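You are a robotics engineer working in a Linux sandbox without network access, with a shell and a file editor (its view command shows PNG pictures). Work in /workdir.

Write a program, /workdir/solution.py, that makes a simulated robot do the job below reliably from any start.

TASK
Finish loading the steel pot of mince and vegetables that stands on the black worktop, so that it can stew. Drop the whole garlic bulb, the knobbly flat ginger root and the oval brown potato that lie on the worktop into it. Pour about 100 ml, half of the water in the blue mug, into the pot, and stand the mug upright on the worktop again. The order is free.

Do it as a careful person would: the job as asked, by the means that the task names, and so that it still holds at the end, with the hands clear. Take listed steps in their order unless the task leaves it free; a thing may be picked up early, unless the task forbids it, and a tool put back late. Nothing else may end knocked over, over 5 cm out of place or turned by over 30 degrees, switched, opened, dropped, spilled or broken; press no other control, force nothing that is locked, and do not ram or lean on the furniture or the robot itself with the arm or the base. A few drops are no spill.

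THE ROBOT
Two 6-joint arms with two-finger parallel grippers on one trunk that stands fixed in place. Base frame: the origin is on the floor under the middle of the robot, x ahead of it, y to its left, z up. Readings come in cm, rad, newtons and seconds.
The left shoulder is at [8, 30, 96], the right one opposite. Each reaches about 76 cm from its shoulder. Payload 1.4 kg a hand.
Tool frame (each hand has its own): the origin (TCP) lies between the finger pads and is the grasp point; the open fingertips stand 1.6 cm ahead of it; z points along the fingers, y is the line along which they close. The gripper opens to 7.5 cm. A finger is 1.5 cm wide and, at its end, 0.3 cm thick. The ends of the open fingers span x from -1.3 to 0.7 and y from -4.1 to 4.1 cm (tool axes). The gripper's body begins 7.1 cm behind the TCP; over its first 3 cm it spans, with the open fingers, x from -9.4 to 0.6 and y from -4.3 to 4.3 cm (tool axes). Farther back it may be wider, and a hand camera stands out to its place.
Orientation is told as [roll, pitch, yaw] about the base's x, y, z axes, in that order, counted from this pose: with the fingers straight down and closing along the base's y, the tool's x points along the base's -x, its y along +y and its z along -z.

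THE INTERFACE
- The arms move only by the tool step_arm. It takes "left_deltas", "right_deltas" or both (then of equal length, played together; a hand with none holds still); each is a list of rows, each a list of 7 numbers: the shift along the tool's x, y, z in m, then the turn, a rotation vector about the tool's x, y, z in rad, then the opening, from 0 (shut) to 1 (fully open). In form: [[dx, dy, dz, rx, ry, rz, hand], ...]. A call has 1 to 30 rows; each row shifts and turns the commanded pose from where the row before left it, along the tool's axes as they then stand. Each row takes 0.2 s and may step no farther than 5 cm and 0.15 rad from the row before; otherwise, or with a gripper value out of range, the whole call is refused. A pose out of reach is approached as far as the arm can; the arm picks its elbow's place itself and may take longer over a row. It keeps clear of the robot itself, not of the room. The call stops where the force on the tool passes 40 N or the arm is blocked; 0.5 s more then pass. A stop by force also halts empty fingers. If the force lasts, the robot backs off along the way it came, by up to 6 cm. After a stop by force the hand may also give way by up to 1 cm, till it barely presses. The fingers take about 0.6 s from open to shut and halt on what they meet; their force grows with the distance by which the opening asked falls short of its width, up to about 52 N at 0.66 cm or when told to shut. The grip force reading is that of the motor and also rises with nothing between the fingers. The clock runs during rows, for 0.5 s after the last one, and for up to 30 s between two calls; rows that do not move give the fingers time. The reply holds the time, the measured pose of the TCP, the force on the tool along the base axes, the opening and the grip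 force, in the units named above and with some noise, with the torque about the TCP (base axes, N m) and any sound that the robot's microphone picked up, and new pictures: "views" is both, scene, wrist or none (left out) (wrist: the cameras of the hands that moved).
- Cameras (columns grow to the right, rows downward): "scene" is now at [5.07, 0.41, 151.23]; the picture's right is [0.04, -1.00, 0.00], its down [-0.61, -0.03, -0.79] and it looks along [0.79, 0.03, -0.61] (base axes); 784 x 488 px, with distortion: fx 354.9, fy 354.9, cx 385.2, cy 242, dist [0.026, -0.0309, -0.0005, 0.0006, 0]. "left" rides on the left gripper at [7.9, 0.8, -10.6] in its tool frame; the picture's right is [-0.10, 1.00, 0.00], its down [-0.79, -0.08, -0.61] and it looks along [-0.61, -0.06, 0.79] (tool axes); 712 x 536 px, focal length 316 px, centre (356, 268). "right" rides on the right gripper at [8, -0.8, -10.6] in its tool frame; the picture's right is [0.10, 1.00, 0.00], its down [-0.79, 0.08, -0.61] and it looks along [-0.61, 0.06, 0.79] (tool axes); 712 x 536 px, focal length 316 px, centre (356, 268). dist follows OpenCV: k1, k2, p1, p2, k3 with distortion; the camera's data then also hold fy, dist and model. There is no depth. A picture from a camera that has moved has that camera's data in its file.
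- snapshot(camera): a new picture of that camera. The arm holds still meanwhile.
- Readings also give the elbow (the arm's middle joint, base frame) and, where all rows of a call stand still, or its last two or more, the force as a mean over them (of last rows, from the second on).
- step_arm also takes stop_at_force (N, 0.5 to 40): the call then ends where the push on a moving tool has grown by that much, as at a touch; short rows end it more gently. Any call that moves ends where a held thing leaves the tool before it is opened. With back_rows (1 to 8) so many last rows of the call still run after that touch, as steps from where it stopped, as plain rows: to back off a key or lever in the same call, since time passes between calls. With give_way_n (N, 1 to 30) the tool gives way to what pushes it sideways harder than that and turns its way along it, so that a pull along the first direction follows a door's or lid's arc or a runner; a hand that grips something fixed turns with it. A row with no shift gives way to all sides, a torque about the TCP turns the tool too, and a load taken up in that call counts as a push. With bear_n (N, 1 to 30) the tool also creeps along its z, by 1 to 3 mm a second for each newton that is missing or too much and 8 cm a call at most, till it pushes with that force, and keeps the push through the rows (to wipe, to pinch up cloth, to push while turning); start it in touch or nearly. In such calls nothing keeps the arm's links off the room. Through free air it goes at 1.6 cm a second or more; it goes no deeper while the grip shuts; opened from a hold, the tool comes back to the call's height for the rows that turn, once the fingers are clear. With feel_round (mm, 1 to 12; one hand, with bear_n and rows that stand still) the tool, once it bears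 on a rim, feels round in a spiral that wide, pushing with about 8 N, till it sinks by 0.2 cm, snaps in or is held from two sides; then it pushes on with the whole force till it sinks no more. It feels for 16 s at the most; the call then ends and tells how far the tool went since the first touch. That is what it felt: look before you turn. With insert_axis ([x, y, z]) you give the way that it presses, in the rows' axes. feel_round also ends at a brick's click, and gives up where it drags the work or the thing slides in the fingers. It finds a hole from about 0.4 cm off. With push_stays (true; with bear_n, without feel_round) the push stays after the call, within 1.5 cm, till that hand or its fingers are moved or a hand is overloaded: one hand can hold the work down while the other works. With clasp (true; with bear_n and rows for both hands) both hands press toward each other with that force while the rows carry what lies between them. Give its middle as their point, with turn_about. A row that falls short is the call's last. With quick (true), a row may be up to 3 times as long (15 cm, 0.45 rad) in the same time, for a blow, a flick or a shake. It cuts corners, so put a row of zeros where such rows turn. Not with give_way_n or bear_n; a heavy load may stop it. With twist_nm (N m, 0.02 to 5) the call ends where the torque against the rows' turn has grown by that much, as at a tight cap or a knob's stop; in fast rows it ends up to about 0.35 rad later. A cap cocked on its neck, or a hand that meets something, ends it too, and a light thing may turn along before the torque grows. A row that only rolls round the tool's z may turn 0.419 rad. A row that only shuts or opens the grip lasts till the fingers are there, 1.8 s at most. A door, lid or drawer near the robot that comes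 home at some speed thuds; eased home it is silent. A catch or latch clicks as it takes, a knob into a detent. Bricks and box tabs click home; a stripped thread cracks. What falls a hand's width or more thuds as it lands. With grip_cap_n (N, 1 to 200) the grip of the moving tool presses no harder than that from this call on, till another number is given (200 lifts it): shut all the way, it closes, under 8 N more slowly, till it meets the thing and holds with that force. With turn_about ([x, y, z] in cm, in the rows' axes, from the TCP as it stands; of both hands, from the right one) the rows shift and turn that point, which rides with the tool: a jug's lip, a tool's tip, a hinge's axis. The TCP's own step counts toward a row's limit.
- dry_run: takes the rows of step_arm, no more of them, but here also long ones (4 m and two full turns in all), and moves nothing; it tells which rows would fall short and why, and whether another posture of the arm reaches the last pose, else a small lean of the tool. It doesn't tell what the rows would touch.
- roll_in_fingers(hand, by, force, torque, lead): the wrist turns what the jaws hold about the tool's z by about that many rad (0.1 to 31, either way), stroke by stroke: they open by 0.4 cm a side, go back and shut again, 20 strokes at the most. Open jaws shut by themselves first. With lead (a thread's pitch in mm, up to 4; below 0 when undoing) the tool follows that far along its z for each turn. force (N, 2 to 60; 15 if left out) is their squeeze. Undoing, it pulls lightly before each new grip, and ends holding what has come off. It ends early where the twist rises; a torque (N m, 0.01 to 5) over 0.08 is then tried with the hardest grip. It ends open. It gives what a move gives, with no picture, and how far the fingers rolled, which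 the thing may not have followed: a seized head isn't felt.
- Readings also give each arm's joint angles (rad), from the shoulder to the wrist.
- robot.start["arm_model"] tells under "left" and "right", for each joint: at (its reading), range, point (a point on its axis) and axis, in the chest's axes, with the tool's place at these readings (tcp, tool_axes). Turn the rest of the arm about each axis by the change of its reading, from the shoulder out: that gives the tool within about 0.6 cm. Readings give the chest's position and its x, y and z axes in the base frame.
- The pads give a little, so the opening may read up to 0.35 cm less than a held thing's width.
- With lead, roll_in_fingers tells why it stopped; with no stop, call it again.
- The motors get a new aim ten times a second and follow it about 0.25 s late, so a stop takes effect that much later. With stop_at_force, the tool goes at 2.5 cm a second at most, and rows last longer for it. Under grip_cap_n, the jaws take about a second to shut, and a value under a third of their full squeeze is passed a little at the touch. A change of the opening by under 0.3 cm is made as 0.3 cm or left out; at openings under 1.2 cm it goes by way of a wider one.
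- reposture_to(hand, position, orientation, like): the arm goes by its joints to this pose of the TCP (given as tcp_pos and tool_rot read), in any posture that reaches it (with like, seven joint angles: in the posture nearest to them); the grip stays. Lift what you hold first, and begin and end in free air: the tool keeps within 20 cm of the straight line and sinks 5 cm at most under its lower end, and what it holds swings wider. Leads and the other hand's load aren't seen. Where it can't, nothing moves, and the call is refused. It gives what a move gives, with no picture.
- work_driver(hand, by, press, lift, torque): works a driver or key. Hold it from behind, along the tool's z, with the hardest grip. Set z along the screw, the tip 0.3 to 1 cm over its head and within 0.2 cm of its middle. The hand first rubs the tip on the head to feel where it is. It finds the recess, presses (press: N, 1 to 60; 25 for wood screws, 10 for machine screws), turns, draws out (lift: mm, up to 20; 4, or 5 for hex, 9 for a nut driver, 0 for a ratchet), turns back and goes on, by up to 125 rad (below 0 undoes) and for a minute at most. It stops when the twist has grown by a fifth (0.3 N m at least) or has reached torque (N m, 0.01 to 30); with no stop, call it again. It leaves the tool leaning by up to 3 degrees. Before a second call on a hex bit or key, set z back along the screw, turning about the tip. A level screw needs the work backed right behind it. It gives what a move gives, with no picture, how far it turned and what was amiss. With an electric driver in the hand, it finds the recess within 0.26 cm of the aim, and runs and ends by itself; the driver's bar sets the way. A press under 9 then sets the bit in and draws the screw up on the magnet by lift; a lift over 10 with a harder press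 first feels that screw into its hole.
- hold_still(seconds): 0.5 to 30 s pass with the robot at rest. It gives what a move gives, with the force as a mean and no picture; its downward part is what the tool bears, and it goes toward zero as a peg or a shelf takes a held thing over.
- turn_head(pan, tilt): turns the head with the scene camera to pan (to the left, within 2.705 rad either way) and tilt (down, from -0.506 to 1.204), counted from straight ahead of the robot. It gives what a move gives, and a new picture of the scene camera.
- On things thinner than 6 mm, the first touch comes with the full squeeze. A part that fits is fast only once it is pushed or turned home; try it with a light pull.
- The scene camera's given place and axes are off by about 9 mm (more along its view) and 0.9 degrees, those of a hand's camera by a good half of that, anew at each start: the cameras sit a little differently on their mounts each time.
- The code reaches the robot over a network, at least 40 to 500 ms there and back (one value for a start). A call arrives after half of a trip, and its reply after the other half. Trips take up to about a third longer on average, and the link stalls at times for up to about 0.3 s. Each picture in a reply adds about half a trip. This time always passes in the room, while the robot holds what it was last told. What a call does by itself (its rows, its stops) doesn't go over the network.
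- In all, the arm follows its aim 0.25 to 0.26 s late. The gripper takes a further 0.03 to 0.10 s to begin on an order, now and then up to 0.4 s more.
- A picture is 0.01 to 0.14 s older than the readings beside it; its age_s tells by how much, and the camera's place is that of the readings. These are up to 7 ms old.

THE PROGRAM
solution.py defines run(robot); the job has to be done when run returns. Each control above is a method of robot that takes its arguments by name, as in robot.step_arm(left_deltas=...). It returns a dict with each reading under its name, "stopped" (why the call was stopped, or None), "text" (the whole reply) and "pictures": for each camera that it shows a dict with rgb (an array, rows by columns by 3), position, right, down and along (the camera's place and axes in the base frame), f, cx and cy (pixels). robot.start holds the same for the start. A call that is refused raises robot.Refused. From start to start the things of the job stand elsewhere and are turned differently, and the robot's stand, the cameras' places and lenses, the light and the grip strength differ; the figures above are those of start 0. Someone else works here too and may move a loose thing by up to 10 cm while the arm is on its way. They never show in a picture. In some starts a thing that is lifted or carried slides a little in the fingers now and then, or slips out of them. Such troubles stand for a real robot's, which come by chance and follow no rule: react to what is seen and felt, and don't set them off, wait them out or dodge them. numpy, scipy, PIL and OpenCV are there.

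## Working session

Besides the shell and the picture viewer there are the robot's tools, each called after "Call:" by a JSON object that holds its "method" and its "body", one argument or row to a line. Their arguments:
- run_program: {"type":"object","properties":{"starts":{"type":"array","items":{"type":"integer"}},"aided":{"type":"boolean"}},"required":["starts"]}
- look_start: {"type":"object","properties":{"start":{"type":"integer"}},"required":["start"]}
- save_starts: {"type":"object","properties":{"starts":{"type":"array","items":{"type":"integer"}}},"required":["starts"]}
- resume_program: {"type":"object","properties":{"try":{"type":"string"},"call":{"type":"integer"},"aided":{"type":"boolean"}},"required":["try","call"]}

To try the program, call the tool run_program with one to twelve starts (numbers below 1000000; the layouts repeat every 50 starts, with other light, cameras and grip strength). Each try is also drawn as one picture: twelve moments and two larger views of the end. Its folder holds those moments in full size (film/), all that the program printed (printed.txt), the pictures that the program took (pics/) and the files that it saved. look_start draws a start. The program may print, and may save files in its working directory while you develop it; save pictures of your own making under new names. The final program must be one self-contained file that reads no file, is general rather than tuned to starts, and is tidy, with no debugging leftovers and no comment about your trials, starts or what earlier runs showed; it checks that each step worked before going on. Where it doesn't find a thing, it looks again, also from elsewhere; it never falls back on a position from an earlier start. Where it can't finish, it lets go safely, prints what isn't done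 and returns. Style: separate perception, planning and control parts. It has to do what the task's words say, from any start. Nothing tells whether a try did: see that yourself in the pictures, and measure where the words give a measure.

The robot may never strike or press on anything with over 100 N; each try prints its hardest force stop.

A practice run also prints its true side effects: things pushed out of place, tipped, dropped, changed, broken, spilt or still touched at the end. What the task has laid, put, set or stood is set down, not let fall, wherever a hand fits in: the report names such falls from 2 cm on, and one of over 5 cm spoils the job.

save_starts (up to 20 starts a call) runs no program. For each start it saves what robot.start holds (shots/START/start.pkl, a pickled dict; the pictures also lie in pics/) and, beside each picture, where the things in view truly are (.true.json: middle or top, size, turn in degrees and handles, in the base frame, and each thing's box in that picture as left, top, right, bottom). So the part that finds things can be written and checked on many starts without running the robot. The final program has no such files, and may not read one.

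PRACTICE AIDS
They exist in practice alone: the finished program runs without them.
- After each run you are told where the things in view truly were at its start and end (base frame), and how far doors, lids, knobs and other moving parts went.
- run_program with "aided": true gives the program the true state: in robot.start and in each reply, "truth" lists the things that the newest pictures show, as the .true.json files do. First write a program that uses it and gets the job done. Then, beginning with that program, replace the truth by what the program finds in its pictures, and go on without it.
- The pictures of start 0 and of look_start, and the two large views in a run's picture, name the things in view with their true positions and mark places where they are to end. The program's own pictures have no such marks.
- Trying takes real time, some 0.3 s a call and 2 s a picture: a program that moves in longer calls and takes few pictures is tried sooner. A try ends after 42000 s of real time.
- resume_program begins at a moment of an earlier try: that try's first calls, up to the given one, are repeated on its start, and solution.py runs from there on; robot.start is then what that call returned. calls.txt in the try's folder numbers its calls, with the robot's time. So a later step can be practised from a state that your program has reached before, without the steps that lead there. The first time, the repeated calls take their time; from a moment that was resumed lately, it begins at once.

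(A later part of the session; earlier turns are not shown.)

Call:
{"method": "run_program", "body": {
  "starts": [39,40,41,42,43,44,45,46,47,48,49,73],
  "aided": true
}}

```text
start 39: the program ran to its end; ended at 254 s after 98 calls; force stops 0; side effects: mug is still touched; picture: runs/024_start39/film.png
truly, at the start (base frame, cm): garlic bulb middle [53.0, 28.3, 94.6], turned -90.0 degrees; steel pot middle [66.0, 16.3, 97.3], turned -90.0 degrees; ginger root middle [55.0, 1.3, 93.4], turned 0.0 degrees; potato middle [58.4, -8.7, 94.6], turned 167.0 degrees; mug middle [60.6, -19.4, 96.7], turned -9.0 degrees; black worktop top [84.0, -41.0, 92.0], turned -90.0 degrees; front right burner knob middle [57.3, 48.0, 82.8], turned to 0.0 degrees (shut 0.0, open 170.0); wooden spoon middle [64.1, -31.7, 92.6], turned 0.0 degrees; garlic paste jar middle [64.0, -45.0, 97.1], turned -90.0 degrees; back right burner knob middle [57.3, 55.5, 82.8], turned to 0.0 degrees (shut 0.0, open 170.0); jar lid middle [64.0, -45.0, 102.0], turned -90.0 degrees; top drawer middle [72.7, 13.0, 78.9], slid to 0.0 (shut 0.0, open 47.5); left pan cupboard door middle [52.9, -29.1, 51.6], turned to 0.0 degrees (shut 0.0, open 108.0); second drawer middle [72.7, 13.0, 64.3], slid to 0.0 (shut 0.0, open 47.5); medium burner cap middle [74.2, 58.1, 91.9], turned -90.0 degrees; onion bowl middle [83.5, -29.2, 95.7], turned -90.0 degrees
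truly, at the end (base frame, cm): garlic bulb middle [72.2, 13.1, 96.5], turned 113.0 degrees; steel pot middle [66.0, 16.3, 97.3], turned -90.0 degrees; ginger root middle [64.3, 10.4, 96.7], turned 1.0 degrees; potato middle [60.3, 18.3, 96.7], turned 155.0 degrees; mug middle [58.4, -2.6, 99.9], turned -15.0 degrees; black worktop top [84.0, -41.0, 92.0], turned -90.0 degrees; sunflower oil bottle middle [80.5, -16.7, 105.6], turned -120.0 degrees; wooden spoon middle [64.1, -31.7, 92.6], turned 0.0 degrees; teaspoon middle [82.5, -8.7, 92.7], turned -10.0 degrees; lid middle [80.5, -16.7, 118.7], turned -120.0 degrees; top drawer middle [72.7, 13.0, 78.9], slid to 0.0 (shut 0.0, open 47.5); onion bowl middle [83.5, -29.2, 95.7], turned -90.0 degrees; jar lid middle [64.0, -45.0, 102.0], turned -90.0 degrees; garlic paste jar middle [64.0, -45.0, 97.1], turned -90.0 degrees; front right burner knob middle [57.3, 48.0, 82.8], turned to 0.0 degrees (shut 0.0, open 170.0); back right burner knob middle [57.3, 55.5, 82.8], turned to 0.0 degrees (shut 0.0, open 170.0)
truly, parts that move: front right burner knob turns from 0 (shut) to 170 (open) degrees: 0 at the start, 0 to 0 on the way, 0 at the end; back right burner knob turns from 0 (shut) to 170 (open) degrees: 0 at the start, 0 to 0 on the way, 0 at the end; top drawer slides from 0 (shut) to 475 (open) mm: 0 at the start, 0 to 0 on the way, 0 at the end; left pan cupboard door turns from 0 (shut) to 108 (open) degrees: 0 at the start, 0 to 0 on the way, 0 at the end; second drawer slides from 0 (shut) to 475 (open) mm: 0 at the start, 0 to 0 on the way, 0 at the end
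Looking again: the right arm cannot reach that far.
Looking again: the right arm cannot reach that far.
Looking again: the right arm cannot reach that far.
Looking again: the right arm cannot reach that far.
Looking again: the right arm cannot reach that far.
Looking again: the right arm cannot reach that far.
Looking again: the right arm cannot reach that far.
Looking again: the right arm cannot reach that far.
Looking again: the right arm cannot reach that far.
Looking again: the right arm cannot reach that far.
Looking again: the right arm cannot reach that far.
Looking again: the right arm cannot reach that far.
Looking again: the right arm cannot reach that far.
Looking again: the right arm cannot reach that far.
Looking again: the right arm cannot reach that far.
Looking again: the right arm cannot reach that far.
Looking again: the right arm cannot reach that far.
Not done: the water is not poured, or the mug not stood up again; the hands are not clear.

start 40: the program ran to its end; ended at 580 s after 215 calls; force stops 0; side effects: none; picture: runs/024_start40/film.png
truly, at the start (base frame, cm): garlic bulb middle [53.0, 22.0, 94.6], turned -90.0 degrees; steel pot middle [66.0, 10.0, 97.3], turned -90.0 degrees; ginger root middle [55.0, -5.0, 93.4], turned 0.0 degrees; potato middle [53.5, -15.0, 94.6], turned 0.0 degrees; mug middle [67.1, -21.9, 96.7], turned 106.0 degrees; black worktop top [84.0, -51.0, 92.0], turned -90.0 degrees; front right burner knob middle [57.3, 38.0, 82.8], turned to 0.0 degrees (shut 0.0, open 170.0); back right burner knob middle [57.3, 45.5, 82.8], turned to 0.0 degrees (shut 0.0, open 170.0); wooden spoon middle [64.1, -38.0, 92.6], turned 0.0 degrees; garlic paste jar middle [64.0, -55.0, 97.1],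 turned -90.0 degrees; jar lid middle [64.0, -55.0, 102.0], turned -90.0 degrees; medium burner cap middle [74.2, 48.1, 91.9], turned -90.0 degrees; left pan cupboard door middle [52.9, -39.1, 51.6], turned to 0.0 degrees (shut 0.0, open 108.0); top drawer middle [72.7, 3.0, 78.9], slid to 0.0 (shut 0.0, open 47.5); sunflower oil bottle middle [80.5, -23.0, 105.6], turned -120.0 degrees; onion bowl middle [83.5, -35.5, 95.7], turned -90.0 degrees
truly, at the end (base frame, cm): garlic bulb middle [53.0, 22.0, 94.6], turned -90.0 degrees; steel pot middle [66.1, 10.2, 97.3], turned -90.0 degrees; ginger root middle [66.9, 6.1, 96.3], turned 35.0 degrees; potato middle [58.3, 11.4, 96.0], turned -18.0 degrees; mug middle [54.1, -4.1, 96.7], turned 130.0 degrees; black worktop top [84.0, -51.0, 92.0], turned -90.0 degrees; jar lid middle [64.0, -55.0, 102.0], turned -90.0 degrees; back right burner knob middle [57.3, 45.5, 82.8], turned to 0.0 degrees (shut 0.0, open 170.0); front right burner knob middle [57.3, 38.0, 82.8], turned to 0.0 degrees (shut 0.0, open 170.0); garlic paste jar middle [64.0, -55.0, 97.1], turned -90.0 degrees; wooden spoon middle [64.1, -38.0, 92.6], turned 0.0 degrees
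truly, parts that move: front right burner knob turns from 0 (shut) to 170 (open) degrees: 0 at the start, 0 to 0 on the way, 0 at the end; back right burner knob turns from 0 (shut) to 170 (open) degrees: 0 at the start, 0 to 0 on the way, 0 at the end; left pan cupboard door turns from 0 (shut) to 108 (open) degrees: 0 at the start, 0 to 0 on the way, 0 at the end; top drawer slides from 0 (shut) to 475 (open) mm: 0 at the start, 0 to 0 on the way, 0 at the end; second drawer slides from 0 (shut) to 475 (open) mm: 0 at the start, 0 to 0 on the way, 0 at the end
Looking again: the right arm was stopped (stopped in row 9 (right hand): the held thing left the tool; the commanded pose is now the measured one).
Looking again: the ginger root is 7.5 cm from where it was.
Looking again: the garlic bulb is not where it was.
Looking again: the garlic bulb is not to be seen.
Looking again: the garlic bulb is not to be seen.
Looking again: the garlic bulb is not to be seen.
Looking again: the garlic bulb is not where it was.
Looking again: the garlic bulb is not to be seen.
Looking again: the garlic bulb is not to be seen.
Looking again: the garlic bulb is not to be seen.
Looking again: the garlic bulb is 1.9 cm from where it was.
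Looking again: the garlic bulb is not to be seen.
Looking again: the garlic bulb is not to be seen.
Looking again: the garlic bulb is not to be seen.
Not done: the garlic bulb is not seen in the pot.

start 41: the program ran to its end; ended at 411 s after 153 calls; force stops 0; side effects: none; picture: runs/024_start41/film.png
truly, at the start (base frame, cm): garlic bulb middle [58.0, 24.1, 94.6], turned -90.0 degrees; steel pot middle [71.0, 12.1, 97.3], turned -90.0 degrees; ginger root middle [60.0, -2.9, 93.4], turned 0.0 degrees; potato middle [56.4, -23.0, 94.6], turned -76.0 degrees; mug middle [70.3, -18.3, 96.7], turned -52.0 degrees; black worktop top [89.0, -46.0, 92.0], turned -90.0 degrees; back right burner knob middle [62.3, 50.5, 82.8], turned to 0.0 degrees (shut 0.0, open 170.0); wooden spoon middle [69.1, -35.9, 92.6], turned 0.0 degrees; garlic paste jar middle [69.0, -50.0, 97.1], turned -90.0 degrees; jar lid middle [69.0, -50.0, 102.0], turned -90.0 degrees; left pan cupboard door middle [57.9, -34.1, 51.6], turned to 0.0 degrees (shut 0.0, open 108.0); top drawer middle [77.7, 8.0, 78.9], slid to 0.0 (shut 0.0, open 47.5)
truly, at the end (base frame, cm): garlic bulb middle [66.0, 13.2, 99.1], turned -82.0 degrees; steel pot middle [71.0, 12.1, 97.3], turned -90.0 degrees; ginger root middle [66.4, 16.8, 96.1], turned -37.0 degrees; potato middle [68.0, 8.5, 96.9], turned 27.0 degrees; mug middle [72.2, -17.1, 96.7], turned -38.0 degrees; black worktop top [89.0, -46.0, 92.0], turned -90.0 degrees; jar lid middle [69.0, -50.0, 102.0], turned -90.0 degrees
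truly, parts that move: back right burner knob turns from 0 (shut) to 170 (open) degrees: 0 at the start, 0 to 0 on the way, 0 at the end; left pan cupboard door turns from 0 (shut) to 108 (open) degrees: 0 at the start, 0 to 0 on the way, 0 at the end; top drawer slides from 0 (shut) to 475 (open) mm: 0 at the start, 0 to 0 on the way, 0 at the end; second drawer slides from 0 (shut) to 475 (open) mm: 0 at the start, 0 to 0 on the way, 0 at the end; front right burner knob turns from 0 (shut) to 170 (open) degrees: 0 at the start, 0 to 0 on the way, 0 at the end
Looking again: the right arm cannot reach that far.
Looking again: the mug cannot be taken.
Looking again: the mug cannot be taken.
Looking again: the mug cannot be taken.
Looking again: the mug cannot be taken.
Looking again: the mug cannot be taken.
Looking again: the mug cannot be taken.
Looking again: the mug cannot be taken.
Looking again: the mug cannot be taken.
Looking again: the mug cannot be taken.
Looking again: the mug cannot be taken.
Looking again: the mug cannot be taken.
Not done: the water is not poured, or the mug not stood up again.

start 42: the program ran to its end; ended at 403 s after 151 calls; force stops 0; side effects: none; picture: runs/024_start42/film.png
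truly, at the start (base frame, cm): garlic bulb middle [53.0, 22.0, 94.6], turned -90.0 degrees; steel pot middle [66.0, 10.0, 97.3], turned -90.0 degrees; ginger root middle [55.0, -5.0, 93.4], turned 0.0 degrees; potato middle [53.5, -15.0, 94.6], turned 0.0 degrees; mug middle [66.7, -27.4, 96.7], turned 144.0 degrees; black worktop top [84.0, -51.0, 92.0], turned -90.0 degrees; front right burner knob middle [57.3, 38.0, 82.8], turned to 0.0 degrees (shut 0.0, open 170.0); back right burner knob middle [57.3, 45.5, 82.8], turned to 0.0 degrees (shut 0.0, open 170.0); wooden spoon middle [64.1, -38.0, 92.6], turned 0.0 degrees; garlic paste jar middle [64.0, -55.0, 97.1], turned -90.0 degrees; jar lid middle [64.0, -55.0, 102.0], turned -90.0 degrees; medium burner cap middle [74.2, 48.1, 91.9], turned -90.0 degrees; left pan cupboard door middle [52.9, -39.1, 51.6], turned to 0.0 degrees (shut 0.0, open 108.0); top drawer middle [72.7, 3.0, 78.9], slid to 0.0 (shut 0.0, open 47.5); sunflower oil bottle middle [80.5, -23.0, 105.6], turned -120.0 degrees; onion bowl middle [83.5, -35.5, 95.7], turned -90.0 degrees
truly, at the end (base frame, cm): garlic bulb middle [58.7, 2.5, 97.8], turned -40.0 degrees; steel pot middle [66.0, 10.0, 97.3], turned -90.0 degrees; ginger root middle [63.1, 6.8, 96.2], turned 17.0 degrees; potato middle [59.1, 13.1, 96.3], turned -16.0 degrees; mug middle [54.2, -5.9, 96.7], turned 154.0 degrees; black worktop top [84.0, -51.0, 92.0], turned -90.0 degrees; jar lid middle [64.0, -55.0, 102.0], turned -90.0 degrees; front right burner knob middle [57.3, 38.0, 82.8], turned to 0.0 degrees (shut 0.0, open 170.0); back right burner knob middle [57.3, 45.5, 82.8], turned to 0.0 degrees (shut 0.0, open 170.0); garlic paste jar middle [64.0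, -55.0, 97.1], turned -90.0 degrees; wooden spoon middle [64.1, -38.0, 92.6], turned 0.0 degrees
truly, parts that move: front right burner knob turns from 0 (shut) to 170 (open) degrees: 0 at the start, 0 to 0 on the way, 0 at the end; back right burner knob turns from 0 (shut) to 170 (open) degrees: 0 at the start, 0 to 0 on the way, 0 at the end; left pan cupboard door turns from 0 (shut) to 108 (open) degrees: 0 at the start, 0 to 0 on the way, 0 at the end; top drawer slides from 0 (shut) to 475 (open) mm: 0 at the start, 0 to 0 on the way, 0 at the end; second drawer slides from 0 (shut) to 475 (open) mm: 0 at the start, 0 to 0 on the way, 0 at the end
Looking again: the pot has been moved.
Done: the three foods are in the pot, and about 2 ml of water.

start 43: the program ran to its end; ended at 266 s after 104 calls; force stops 0; side effects: none; picture: runs/024_start43/film.png
truly, at the start (base frame, cm): garlic bulb middle [43.0, 15.2, 94.6], turned -90.0 degrees; steel pot middle [56.0, 3.2, 97.3], turned -90.0 degrees; ginger root middle [45.0, -11.8, 93.4], turned 0.0 degrees; potato middle [41.9, -24.4, 94.6], turned -110.0 degrees; mug middle [55.2, -34.5, 96.7], turned 11.0 degrees; black worktop top [74.0, -56.0, 92.0], turned -90.0 degrees; front right burner knob middle [47.3, 33.0, 82.8], turned to 0.0 degrees (shut 0.0, open 170.0); wooden spoon middle [54.1, -44.8, 92.6], turned 0.0 degrees; garlic paste jar middle [54.0, -60.0, 97.1], turned -90.0 degrees; jar lid middle [54.0, -60.0, 102.0], turned -90.0 degrees; medium burner cap middle [64.2, 43.1, 91.9], turned -90.0 degrees; left pan cupboard door middle [42.9, -44.1, 51.6], turned to 0.0 degrees (shut 0.0, open 108.0); sunflower oil bottle middle [70.5, -29.8, 105.6], turned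 -120.0 degrees; onion bowl middle [73.5, -42.3, 95.7], turned -90.0 degrees
truly, at the end (base frame, cm): garlic bulb middle [51.8, 9.5, 97.8], turned -99.0 degrees; steel pot middle [56.0, 3.2, 97.3], turned -90.0 degrees; ginger root middle [61.5, 1.5, 96.1], turned -14.0 degrees; potato middle [51.9, -0.3, 96.9], turned -142.0 degrees; mug middle [55.0, -34.4, 96.7], turned 17.0 degrees; black worktop top [74.0, -56.0, 92.0], turned -90.0 degrees; jar lid middle [54.0, -60.0, 102.0], turned -90.0 degrees; wooden spoon middle [54.1, -44.8, 92.6], turned 0.0 degrees; garlic paste jar middle [54.0, -60.0, 97.1], turned -90.0 degrees; back right burner knob middle [47.3, 40.5, 82.8], turned to 0.0 degrees (shut 0.0, open 170.0); front right burner knob middle [47.3, 33.0, 82.8], turned to 0.0 degrees (shut 0.0, open 170.0); oven temperature knob middle [47.3, 61.8, 82.8], turned to 0.0 degrees (shut 0.0, open 270.0); medium burner cap middle [64.2, 43.1, 91.9], turned -90.0 degrees
truly, parts that move: front right burner knob turns from 0 (shut) to 170 (open) degrees: 0 at the start, 0 to 0 on the way, 0 at the end; left pan cupboard door turns from 0 (shut) to 108 (open) degrees: 0 at the start, 0 to 0 on the way, 0 at the end; back right burner knob turns from 0 (shut) to 170 (open) degrees: 0 at the start, 0 to 0 on the way, 0 at the end; oven temperature knob turns from 0 (shut) to 270 (open) degrees: 0 at the start, 0 to 0 on the way, 0 at the end; top drawer slides from 0 (shut) to 475 (open) mm: 0 at the start, 0 to 0 on the way, 0 at the end; second drawer slides from 0 (shut) to 475 (open) mm: 0 at the start, 0 to 0 on the way, 0 at the end
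Done: the three foods are in the pot, and about 0 ml of water.

start 44: the program ran to its end; ended at 279 s after 109 calls; force stops 0; side effects: none; picture: runs/024_start44/film.png
truly, at the start (base frame, cm): garlic bulb middle [43.0, 18.3, 94.6], turned -90.0 degrees; steel pot middle [56.0, 6.3, 97.3], turned -90.0 degrees; ginger root middle [45.0, -8.7, 93.4], turned 0.0 degrees; potato middle [45.2, -31.0, 94.6], turned -145.0 degrees; mug middle [56.7, -21.5, 96.7], turned -98.0 degrees; black worktop top [74.0, -51.0, 92.0], turned -90.0 degrees; front right burner knob middle [47.3, 38.0, 82.8], turned to 0.0 degrees (shut 0.0, open 170.0); wooden spoon middle [54.1, -41.7, 92.6], turned 0.0 degrees; garlic paste jar middle [54.0, -55.0, 97.1], turned -90.0 degrees; jar lid middle [54.0, -55.0, 102.0], turned -90.0 degrees; medium burner cap middle [64.2, 48.1, 91.9], turned -90.0 degrees; left pan cupboard door middle [42.9, -39.1, 51.6], turned to 0.0 degrees (shut 0.0, open 108.0); sunflower oil bottle middle [70.5, -26.7, 105.6], turned -120.0 degrees; top drawer middle [62.7, 3.0, 78.9], slid to 0.0 (shut 0.0, open 47.5); onion bowl middle [73.5, -39.2, 95.7], turned -90.0 degrees
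truly, at the end (base frame, cm): garlic bulb middle [49.8, 12.3, 97.5], turned -109.0 degrees; steel pot middle [56.0, 6.3, 97.3], turned -90.0 degrees; ginger root middle [61.9, 4.1, 95.9], turned -26.0 degrees; potato middle [49.4, 3.0, 96.8], turned -144.0 degrees; mug middle [56.6, -21.3, 96.7], turned -109.0 degrees; black worktop top [74.0, -51.0, 92.0], turned -90.0 degrees; jar lid middle [54.0, -55.0, 102.0], turned -90.0 degrees; garlic paste jar middle [54.0, -55.0, 97.1], turned -90.0 degrees; wooden spoon middle [54.1, -41.7, 92.6], turned 0.0 degrees; back right burner knob middle [47.3, 45.5, 82.8], turned to 0.0 degrees (shut 0.0, open 170.0); front right burner knob middle [47.3, 38.0, 82.8], turned to 0.0 degrees (shut 0.0, open 170.0); medium burner cap middle [64.2, 48.1, 91.9], turned -90.0 degrees; oven temperature knob middle [47.3, 66.8, 82.8], turned to 0.0 degrees (shut 0.0, open 270.0)
truly, parts that move: front right burner knob turns from 0 (shut) to 170 (open) degrees: 0 at the start, 0 to 0 on the way, 0 at the end; left pan cupboard door turns from 0 (shut) to 108 (open) degrees: 0 at the start, 0 to 0 on the way, 0 at the end; top drawer slides from 0 (shut) to 475 (open) mm: 0 at the start, 0 to 0 on the way, 0 at the end; back right burner knob turns from 0 (shut) to 170 (open) degrees: 0 at the start, 0 to 0 on the way, 0 at the end; oven temperature knob turns from 0 (shut) to 270 (open) degrees: 0 at the start, 0 to 0 on the way, 0 at the end; second drawer slides from 0 (shut) to 475 (open) mm: 0 at the start, 0 to 0 on the way, 0 at the end
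Looking again: the garlic bulb is not to be seen.
Done: the three foods are in the pot, and about 0 ml of water.

start 45: the program ran to its end; ended at 482 s after 183 calls; force stops 0; side effects: none; picture: runs/024_start45/film.png
truly, at the start (base frame, cm): garlic bulb middle [58.0, 23.7, 94.6], turned -90.0 degrees; steel pot middle [71.0, 11.7, 97.3], turned -90.0 degrees; ginger root middle [60.0, -3.3, 93.4], turned 0.0 degrees; potato middle [56.5, -17.8, 94.6], turned -84.0 degrees; mug middle [68.9, -21.9, 96.7], turned -55.0 degrees; black worktop top [89.0, -46.0, 92.0], turned -90.0 degrees; back right burner knob middle [62.3, 50.5, 82.8], turned to 0.0 degrees (shut 0.0, open 170.0); wooden spoon middle [69.1, -36.3, 92.6], turned 0.0 degrees; garlic paste jar middle [69.0, -50.0, 97.1], turned -90.0 degrees; jar lid middle [69.0, -50.0, 102.0], turned -90.0 degrees; left pan cupboard door middle [57.9, -34.1, 51.6], turned to 0.0 degrees (shut 0.0, open 108.0)
truly, at the end (base frame, cm): steel pot middle [71.0, 11.7, 97.3], turned -90.0 degrees; ginger root middle [67.0, 16.7, 96.1], turned -39.0 degrees; potato middle [66.7, 8.9, 96.4], turned -139.0 degrees; mug middle [56.7, -3.3, 96.7], turned -50.0 degrees; black worktop top [89.0, -46.0, 92.0], turned -90.0 degrees; jar lid middle [69.0, -50.0, 102.0], turned -90.0 degrees; garlic paste jar middle [69.0, -50.0, 97.1], turned -90.0 degrees
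truly, parts that move: back right burner knob turns from 0 (shut) to 170 (open) degrees: 0 at the start, 0 to 0 on the way, 0 at the end; left pan cupboard door turns from 0 (shut) to 108 (open) degrees: 0 at the start, 0 to 0 on the way, 0 at the end; top drawer slides from 0 (shut) to 475 (open) mm: 0 at the start, 0 to 0 on the way, 0 at the end; second drawer slides from 0 (shut) to 475 (open) mm: 0 at the start, 0 to 0 on the way, 0 at the end; front right burner knob turns from 0 (shut) to 170 (open) degrees: 0 at the start, 0 to 0 on the way, 0 at the end
Looking again: the ginger root is 2.2 cm from where it was.
Looking again: the garlic bulb is not where it was.
Looking again: the garlic bulb is not to be seen.
Looking again: the garlic bulb is not to be seen.
Looking again: the right arm was stopped (stopped in row 13 (right hand): the held thing left the tool; the commanded pose is now the measured one).
Done: the three foods are in the pot, and about 2 ml of water.

start 46: the program ran to its end; ended at 402 s after 160 calls; force stops 0; side effects: none; picture: runs/024_start46/film.png
truly, at the start (base frame, cm): garlic bulb middle [38.0, 19.2, 94.6], turned -90.0 degrees; steel pot middle [51.0, 7.2, 97.3], turned -90.0 degrees; ginger root middle [40.0, -7.8, 93.4], turned 0.0 degrees; potato middle [38.5, -17.8, 94.6], turned 0.0 degrees; mug middle [51.6, -28.7, 96.7], turned 24.0 degrees; black worktop top [69.0, -51.0, 92.0], turned -90.0 degrees; front right burner knob middle [42.3, 38.0, 82.8], turned to 0.0 degrees (shut 0.0, open 170.0); jar lid middle [49.0, -55.0, 102.0], turned -90.0 degrees; garlic paste jar middle [49.0, -55.0, 97.1], turned -90.0 degrees; back right burner knob middle [42.3, 45.5, 82.8], turned to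 0.0 degrees (shut 0.0, open 170.0); wooden spoon middle [49.1, -40.8, 92.6], turned 0.0 degrees; medium burner cap middle [59.2, 48.1, 91.9], turned -90.0 degrees; oven temperature knob middle [42.3, 66.8, 82.8], turned to 0.0 degrees (shut 0.0, open 270.0); spice plate middle [47.0, -82.8, 93.3], turned -90.0 degrees
truly, at the end (base frame, cm): garlic bulb middle [38.0, 19.2, 94.6], turned -90.0 degrees; steel pot middle [51.6, 9.2, 97.3], turned -93.0 degrees; ginger root middle [56.3, 10.4, 97.0], turned -8.0 degrees; potato middle [47.2, 7.7, 96.6], turned 29.0 degrees; mug middle [51.4, -28.5, 96.7], turned 27.0 degrees; black worktop top [69.0, -51.0, 92.0], turned -90.0 degrees; jar lid middle [49.0, -55.0, 102.0], turned -90.0 degrees; garlic paste jar middle [49.0, -55.0, 97.1], turned -90.0 degrees; wooden spoon middle [49.1, -40.8, 92.6], turned 0.0 degrees; front right burner knob middle [42.3, 38.0, 82.8], turned to 0.0 degrees (shut 0.0, open 170.0); back right burner knob middle [42.3, 45.5, 82.8], turned to 0.0 degrees (shut 0.0, open 170.0); medium burner cap middle [59.2, 48.1, 91.9], turned -90.0 degrees; oven temperature knob middle [42.3, 66.8, 82.8], turned to 0.0 degrees (shut 0.0, open 270.0); lid middle [65.5, -25.8, 118.7], turned -120.0 degrees; sunflower oil bottle middle [65.5, -25.8, 105.6], turned -120.0 degrees
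truly, parts that move: front right burner knob turns from 0 (shut) to 170 (open) degrees: 0 at the start, 0 to 0 on the way, 0 at the end; back right burner knob turns from 0 (shut) to 170 (open) degrees: 0 at the start, 0 to 0 on the way, 0 at the end; oven temperature knob turns from 0 (shut) to 270 (open) degrees: 0 at the start, 0 to 0 on the way, 0 at the end; top drawer slides from 0 (shut) to 475 (open) mm: 0 at the start, 0 to 0 on the way, 0 at the end; second drawer slides from 0 (shut) to 475 (open) mm: 0 at the start, 0 to 0 on the way, 0 at the end
Looking again: the pot has been moved.
Looking again: the garlic bulb is not to be seen.
Looking again: the garlic bulb is not to be seen.
Looking again: the garlic bulb is not to be seen.
Looking again: the garlic bulb is not to be seen.
Looking again: the garlic bulb is not to be seen.
Looking again: the garlic bulb is not to be seen.
Looking again: the garlic bulb is not to be seen.
Looking again: the garlic bulb is not to be seen.
Looking again: the garlic bulb is not to be seen.
Looking again: the garlic bulb is not to be seen.
Looking again: the garlic bulb is not to be seen.
Looking again: the garlic bulb is not to be seen.
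Not done: the garlic bulb is not seen in the pot.

start 47: the program ran to its end; ended at 273 s after 101 calls; force stops 0; side effects: none; picture: runs/024_start47/film.png
truly, at the start (base frame, cm): garlic bulb middle [43.0, 19.2, 94.6], turned -90.0 degrees; steel pot middle [56.0, 7.2, 97.3], turned -90.0 degrees; ginger root middle [45.0, -7.8, 93.4], turned 0.0 degrees; potato middle [43.5, -17.8, 94.6], turned 0.0 degrees; mug middle [54.2, -28.6, 96.7], turned -17.0 degrees; black worktop top [74.0, -51.0, 92.0], turned -90.0 degrees; front right burner knob middle [47.3, 38.0, 82.8], turned to 0.0 degrees (shut 0.0, open 170.0); back right burner knob middle [47.3, 45.5, 82.8], turned to 0.0 degrees (shut 0.0, open 170.0); wooden spoon middle [54.1, -40.8, 92.6], turned 0.0 degrees; garlic paste jar middle [54.0, -55.0, 97.1], turned -90.0 degrees; jar lid middle [54.0, -55.0, 102.0], turned -90.0 degrees; medium burner cap middle [64.2, 48.1, 91.9], turned -90.0 degrees; left pan cupboard door middle [42.9, -39.1, 51.6], turned to 0.0 degrees (shut 0.0, open 108.0); sunflower oil bottle middle [70.5, -25.8, 105.6], turned -120.0 degrees; top drawer middle [62.7, 3.0, 78.9], slid to 0.0 (shut 0.0, open 47.5); onion bowl middle [73.5, -38.3, 95.7], turned -90.0 degrees
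truly, at the end (base frame, cm): garlic bulb middle [50.3, 14.4, 97.6], turned -99.0 degrees; steel pot middle [56.0, 7.2, 97.3], turned -90.0 degrees; ginger root middle [62.1, 6.0, 96.4], turned -30.0 degrees; potato middle [52.8, 5.6, 96.8], turned 38.0 degrees; mug middle [54.3, -29.1, 96.7], turned -19.0 degrees; black worktop top [74.0, -51.0, 92.0], turned -90.0 degrees; jar lid middle [54.0, -55.0, 102.0], turned -90.0 degrees; garlic paste jar middle [54.0, -55.0, 97.1], turned -90.0 degrees; wooden spoon middle [54.1, -40.8, 92.6], turned 0.0 degrees; back right burner knob middle [47.3, 45.5, 82.8], turned to 0.0 degrees (shut 0.0, open 170.0); front right burner knob middle [47.3, 38.0, 82.8], turned to 0.0 degrees (shut 0.0, open 170.0); medium burner cap middle [64.2, 48.1, 91.9], turned -90.0 degrees; oven temperature knob middle [47.3, 66.8, 82.8], turned to 0.0 degrees (shut 0.0, open 270.0)
truly, parts that move: front right burner knob turns from 0 (shut) to 170 (open) degrees: 0 at the start, 0 to 0 on the way, 0 at the end; back right burner knob turns from 0 (shut) to 170 (open) degrees: 0 at the start, 0 to 0 on the way, 0 at the end; left pan cupboard door turns from 0 (shut) to 108 (open) degrees: 0 at the start, 0 to 0 on the way, 0 at the end; top drawer slides from 0 (shut) to 475 (open) mm: 0 at the start, 0 to 0 on the way, 0 at the end; oven temperature knob turns from 0 (shut) to 270 (open) degrees: 0 at the start, 0 to 0 on the way, 0 at the end; second drawer slides from 0 (shut) to 475 (open) mm: 0 at the start, 0 to 0 on the way, 0 at the end
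Looking again: the ginger root is 2.0 cm from where it was.
Done: the three foods are in the pot, and about 0 ml of water.

start 48: the program ran to its end; ended at 247 s after 102 calls; force stops 0; side effects: none; picture: runs/024_start48/film.png
truly, at the start (base frame, cm): garlic bulb middle [43.0, 24.3, 94.6], turned -90.0 degrees; steel pot middle [56.0, 12.3, 97.3], turned -90.0 degrees; ginger root middle [45.0, -2.7, 93.4], turned 0.0 degrees; potato middle [43.0, -17.5, 94.6], turned 11.0 degrees; mug middle [54.5, -20.0, 96.7], turned -77.0 degrees; black worktop top [74.0, -46.0, 92.0], turned -90.0 degrees; front right burner knob middle [47.3, 43.0, 82.8], turned to 0.0 degrees (shut 0.0, open 170.0); wooden spoon middle [54.1, -35.7, 92.6], turned 0.0 degrees; garlic paste jar middle [54.0, -50.0, 97.1], turned -90.0 degrees; jar lid middle [54.0, -50.0, 102.0], turned -90.0 degrees; back right burner knob middle [47.3, 50.5, 82.8], turned to 0.0 degrees (shut 0.0, open 170.0); top drawer middle [62.7, 8.0, 78.9], slid to 0.0 (shut 0.0, open 47.5); left pan cupboard door middle [42.9, -34.1, 51.6], turned to 0.0 degrees (shut 0.0, open 108.0); second drawer middle [62.7, 8.0, 64.3], slid to 0.0 (shut 0.0, open 47.5); onion bowl middle [73.5, -33.2, 95.7], turned -90.0 degrees
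truly, at the end (base frame, cm): garlic bulb middle [62.8, 9.0, 96.8], turned -68.0 degrees; steel pot middle [56.0, 12.3, 97.3], turned -90.0 degrees; ginger root middle [58.2, 6.6, 96.3], turned -69.0 degrees; potato middle [53.2, 12.6, 96.7], turned 37.0 degrees; mug middle [54.7, -20.0, 96.7], turned -65.0 degrees; black worktop top [74.0, -46.0, 92.0], turned -90.0 degrees; jar lid middle [54.0, -50.0, 102.0], turned -90.0 degrees; garlic paste jar middle [54.0, -50.0, 97.1], turned -90.0 degrees; wooden spoon middle [54.1, -35.7, 92.6], turned 0.0 degrees; front right burner knob middle [47.3, 43.0, 82.8], turned to 0.0 degrees (shut 0.0, open 170.0); back right burner knob middle [47.3, 50.5, 82.8], turned to 0.0 degrees (shut 0.0, open 170.0); medium burner cap middle [64.2, 53.1, 91.9], turned -90.0 degrees
truly, parts that move: front right burner knob turns from 0 (shut) to 170 (open) degrees: 0 at the start, 0 to 0 on the way, 0 at the end; back right burner knob turns from 0 (shut) to 170 (open) degrees: 0 at the start, 0 to 0 on the way, 0 at the end; top drawer slides from 0 (shut) to 475 (open) mm: 0 at the start, 0 to 0 on the way, 0 at the end; left pan cupboard door turns from 0 (shut) to 108 (open) degrees: 0 at the start, 0 to 0 on the way, 0 at the end; second drawer slides from 0 (shut) to 475 (open) mm: 0 at the start, 0 to 0 on the way, 0 at the end
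Done: the three foods are in the pot, and about 0 ml of water.

start 49: the program ran to its end; ended at 283 s after 106 calls; force stops 0; side effects: none; picture: runs/024_start49/film.png
truly, at the start (base frame, cm): garlic bulb middle [38.0, 13.5, 94.6], turned -90.0 degrees; steel pot middle [51.0, 1.5, 97.3], turned -90.0 degrees; ginger root middle [40.0, -13.5, 93.4], turned 0.0 degrees; potato middle [38.5, -23.5, 94.6], turned 0.0 degrees; mug middle [41.1, -35.0, 96.7], turned -77.0 degrees; black worktop top [69.0, -56.0, 92.0], turned -90.0 degrees; front right burner knob middle [42.3, 33.0, 82.8], turned to 0.0 degrees (shut 0.0, open 170.0); back right burner knob middle [42.3, 40.5, 82.8], turned to 0.0 degrees (shut 0.0, open 170.0); jar lid middle [49.0, -60.0, 102.0], turned -90.0 degrees; wooden spoon middle [49.1, -46.5, 92.6], turned 0.0 degrees; garlic paste jar middle [49.0, -60.0, 97.1], turned -90.0 degrees; medium burner cap middle [59.2, 43.1, 91.9], turned -90.0 degrees; oven temperature knob middle [42.3, 61.8, 82.8], turned to 0.0 degrees (shut 0.0, open 270.0); pan support middle [71.5, 42.8, 91.8], turned -90.0 degrees; sunflower oil bottle middle [65.5, -31.5, 105.6], turned -120.0 degrees
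truly, at the end (base frame, cm): garlic bulb middle [56.8, -2.1, 96.7], turned -87.0 degrees; steel pot middle [51.3, 1.7, 97.3], turned -89.0 degrees; ginger root middle [53.5, 6.6, 96.9], turned 65.0 degrees; potato middle [45.3, 0.4, 96.6], turned 38.0 degrees; mug middle [40.7, -34.9, 96.7], turned -73.0 degrees; black worktop top [69.0, -56.0, 92.0], turned -90.0 degrees; jar lid middle [49.0, -60.0, 102.0], turned -90.0 degrees; wooden spoon middle [49.1, -46.5, 92.6], turned 0.0 degrees; back right burner knob middle [42.3, 40.5, 82.8], turned to 0.0 degrees (shut 0.0, open 170.0); garlic paste jar middle [49.0, -60.0, 97.1], turned -90.0 degrees; front right burner knob middle [42.3, 33.0, 82.8], turned to 0.0 degrees (shut 0.0, open 170.0); medium burner cap middle [59.2, 43.1, 91.9], turned -90.0 degrees; oven temperature knob middle [42.3, 61.8, 82.8], turned to 0.0 degrees (shut 0.0, open 270.0); sunflower oil bottle middle [65.5, -31.5, 105.6], turned -120.0 degrees; lid middle [65.5, -31.5, 118.7], turned -120.0 degrees; onion bowl middle [68.5, -44.0, 95.7], turned -90.0 degrees
truly, parts that move: front right burner knob turns from 0 (shut) to 170 (open) degrees: 0 at the start, 0 to 0 on the way, 0 at the end; back right burner knob turns from 0 (shut) to 170 (open) degrees: 0 at the start, 0 to 0 on the way, 0 at the end; oven temperature knob turns from 0 (shut) to 270 (open) degrees: 0 at the start, 0 to 0 on the way, 0 at the end; top drawer slides from 0 (shut) to 475 (open) mm: 0 at the start, 0 to 0 on the way, 0 at the end; second drawer slides from 0 (shut) to 475 (open) mm: 0 at the start, 0 to 0 on the way, 0 at the end
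Looking again: the garlic bulb is not to be seen.
Done: the three foods are in the pot, and about 0 ml of water.

start 73: the program ran to its end; ended at 333 s after 122 calls; force stops 0; side effects: none; picture: runs/024_start73/film.png
truly, at the start (base frame, cm): garlic bulb middle [43.0, 18.3, 94.6], turned -90.0 degrees; steel pot middle [56.0, 6.3, 97.3], turned -90.0 degrees; ginger root middle [45.0, -8.7, 93.4], turned 0.0 degrees; potato middle [42.5, -29.9, 94.6], turned -90.0 degrees; mug middle [55.6, -23.3, 96.7], turned -20.0 degrees; black worktop top [74.0, -51.0, 92.0], turned -90.0 degrees; front right burner knob middle [47.3, 38.0, 82.8], turned to 0.0 degrees (shut 0.0, open 170.0); wooden spoon middle [54.1, -41.7, 92.6], turned 0.0 degrees; garlic paste jar middle [54.0, -55.0, 97.1], turned -90.0 degrees; jar lid middle [54.0, -55.0, 102.0], turned -90.0 degrees; medium burner cap middle [64.2, 48.1, 91.9], turned -90.0 degrees; left pan cupboard door middle [42.9, -39.1, 51.6], turned to 0.0 degrees (shut 0.0, open 108.0); top drawer middle [62.7, 3.0, 78.9], slid to 0.0 (shut 0.0, open 47.5); onion bowl middle [73.5, -39.2, 95.7], turned -90.0 degrees
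truly, at the end (base frame, cm): garlic bulb middle [62.1, 2.1, 96.5], turned -74.0 degrees; steel pot middle [56.0, 6.3, 97.3], turned -90.0 degrees; ginger root middle [58.3, 11.2, 97.0], turned -32.0 degrees; potato middle [52.3, 5.5, 96.6], turned 33.0 degrees; mug middle [55.2, -23.0, 96.7], turned -18.0 degrees; black worktop top [74.0, -51.0, 92.0], turned -90.0 degrees; jar lid middle [54.0, -55.0, 102.0], turned -90.0 degrees; garlic paste jar middle [54.0, -55.0, 97.1], turned -90.0 degrees; wooden spoon middle [54.1, -41.7, 92.6], turned 0.0 degrees; front right burner knob middle [47.3, 38.0, 82.8], turned to 0.0 degrees (shut 0.0, open 170.0); back right burner knob middle [47.3, 45.5, 82.8], turned to 0.0 degrees (shut 0.0, open 170.0); medium burner cap middle [64.2, 48.1, 91.9], turned -90.0 degrees; oven temperature knob middle [47.3, 66.8, 82.8], turned to 0.0 degrees (shut 0.0, open 270.0)
truly, parts that move: front right burner knob turns from 0 (shut) to 170 (open) degrees: 0 at the start, 0 to 0 on the way, 0 at the end; left pan cupboard door turns from 0 (shut) to 108 (open) degrees: 0 at the start, 0 to 0 on the way, 0 at the end; top drawer slides from 0 (shut) to 475 (open) mm: 0 at the start, 0 to 0 on the way, 0 at the end; back right burner knob turns from 0 (shut) to 170 (open) degrees: 0 at the start, 0 to 0 on the way, 0 at the end; oven temperature knob turns from 0 (shut) to 270 (open) degrees: 0 at the start, 0 to 0 on the way, 0 at the end; second drawer slides from 0 (shut) to 475 (open) mm: 0 at the start, 0 to 0 on the way, 0 at the end
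Looking again: the ginger root is 1.8 cm from where it was.
Looking again: the fingers have not shut on the ginger root as they should.
Done: the three foods are in the pot, and about 0 ml of water.
```

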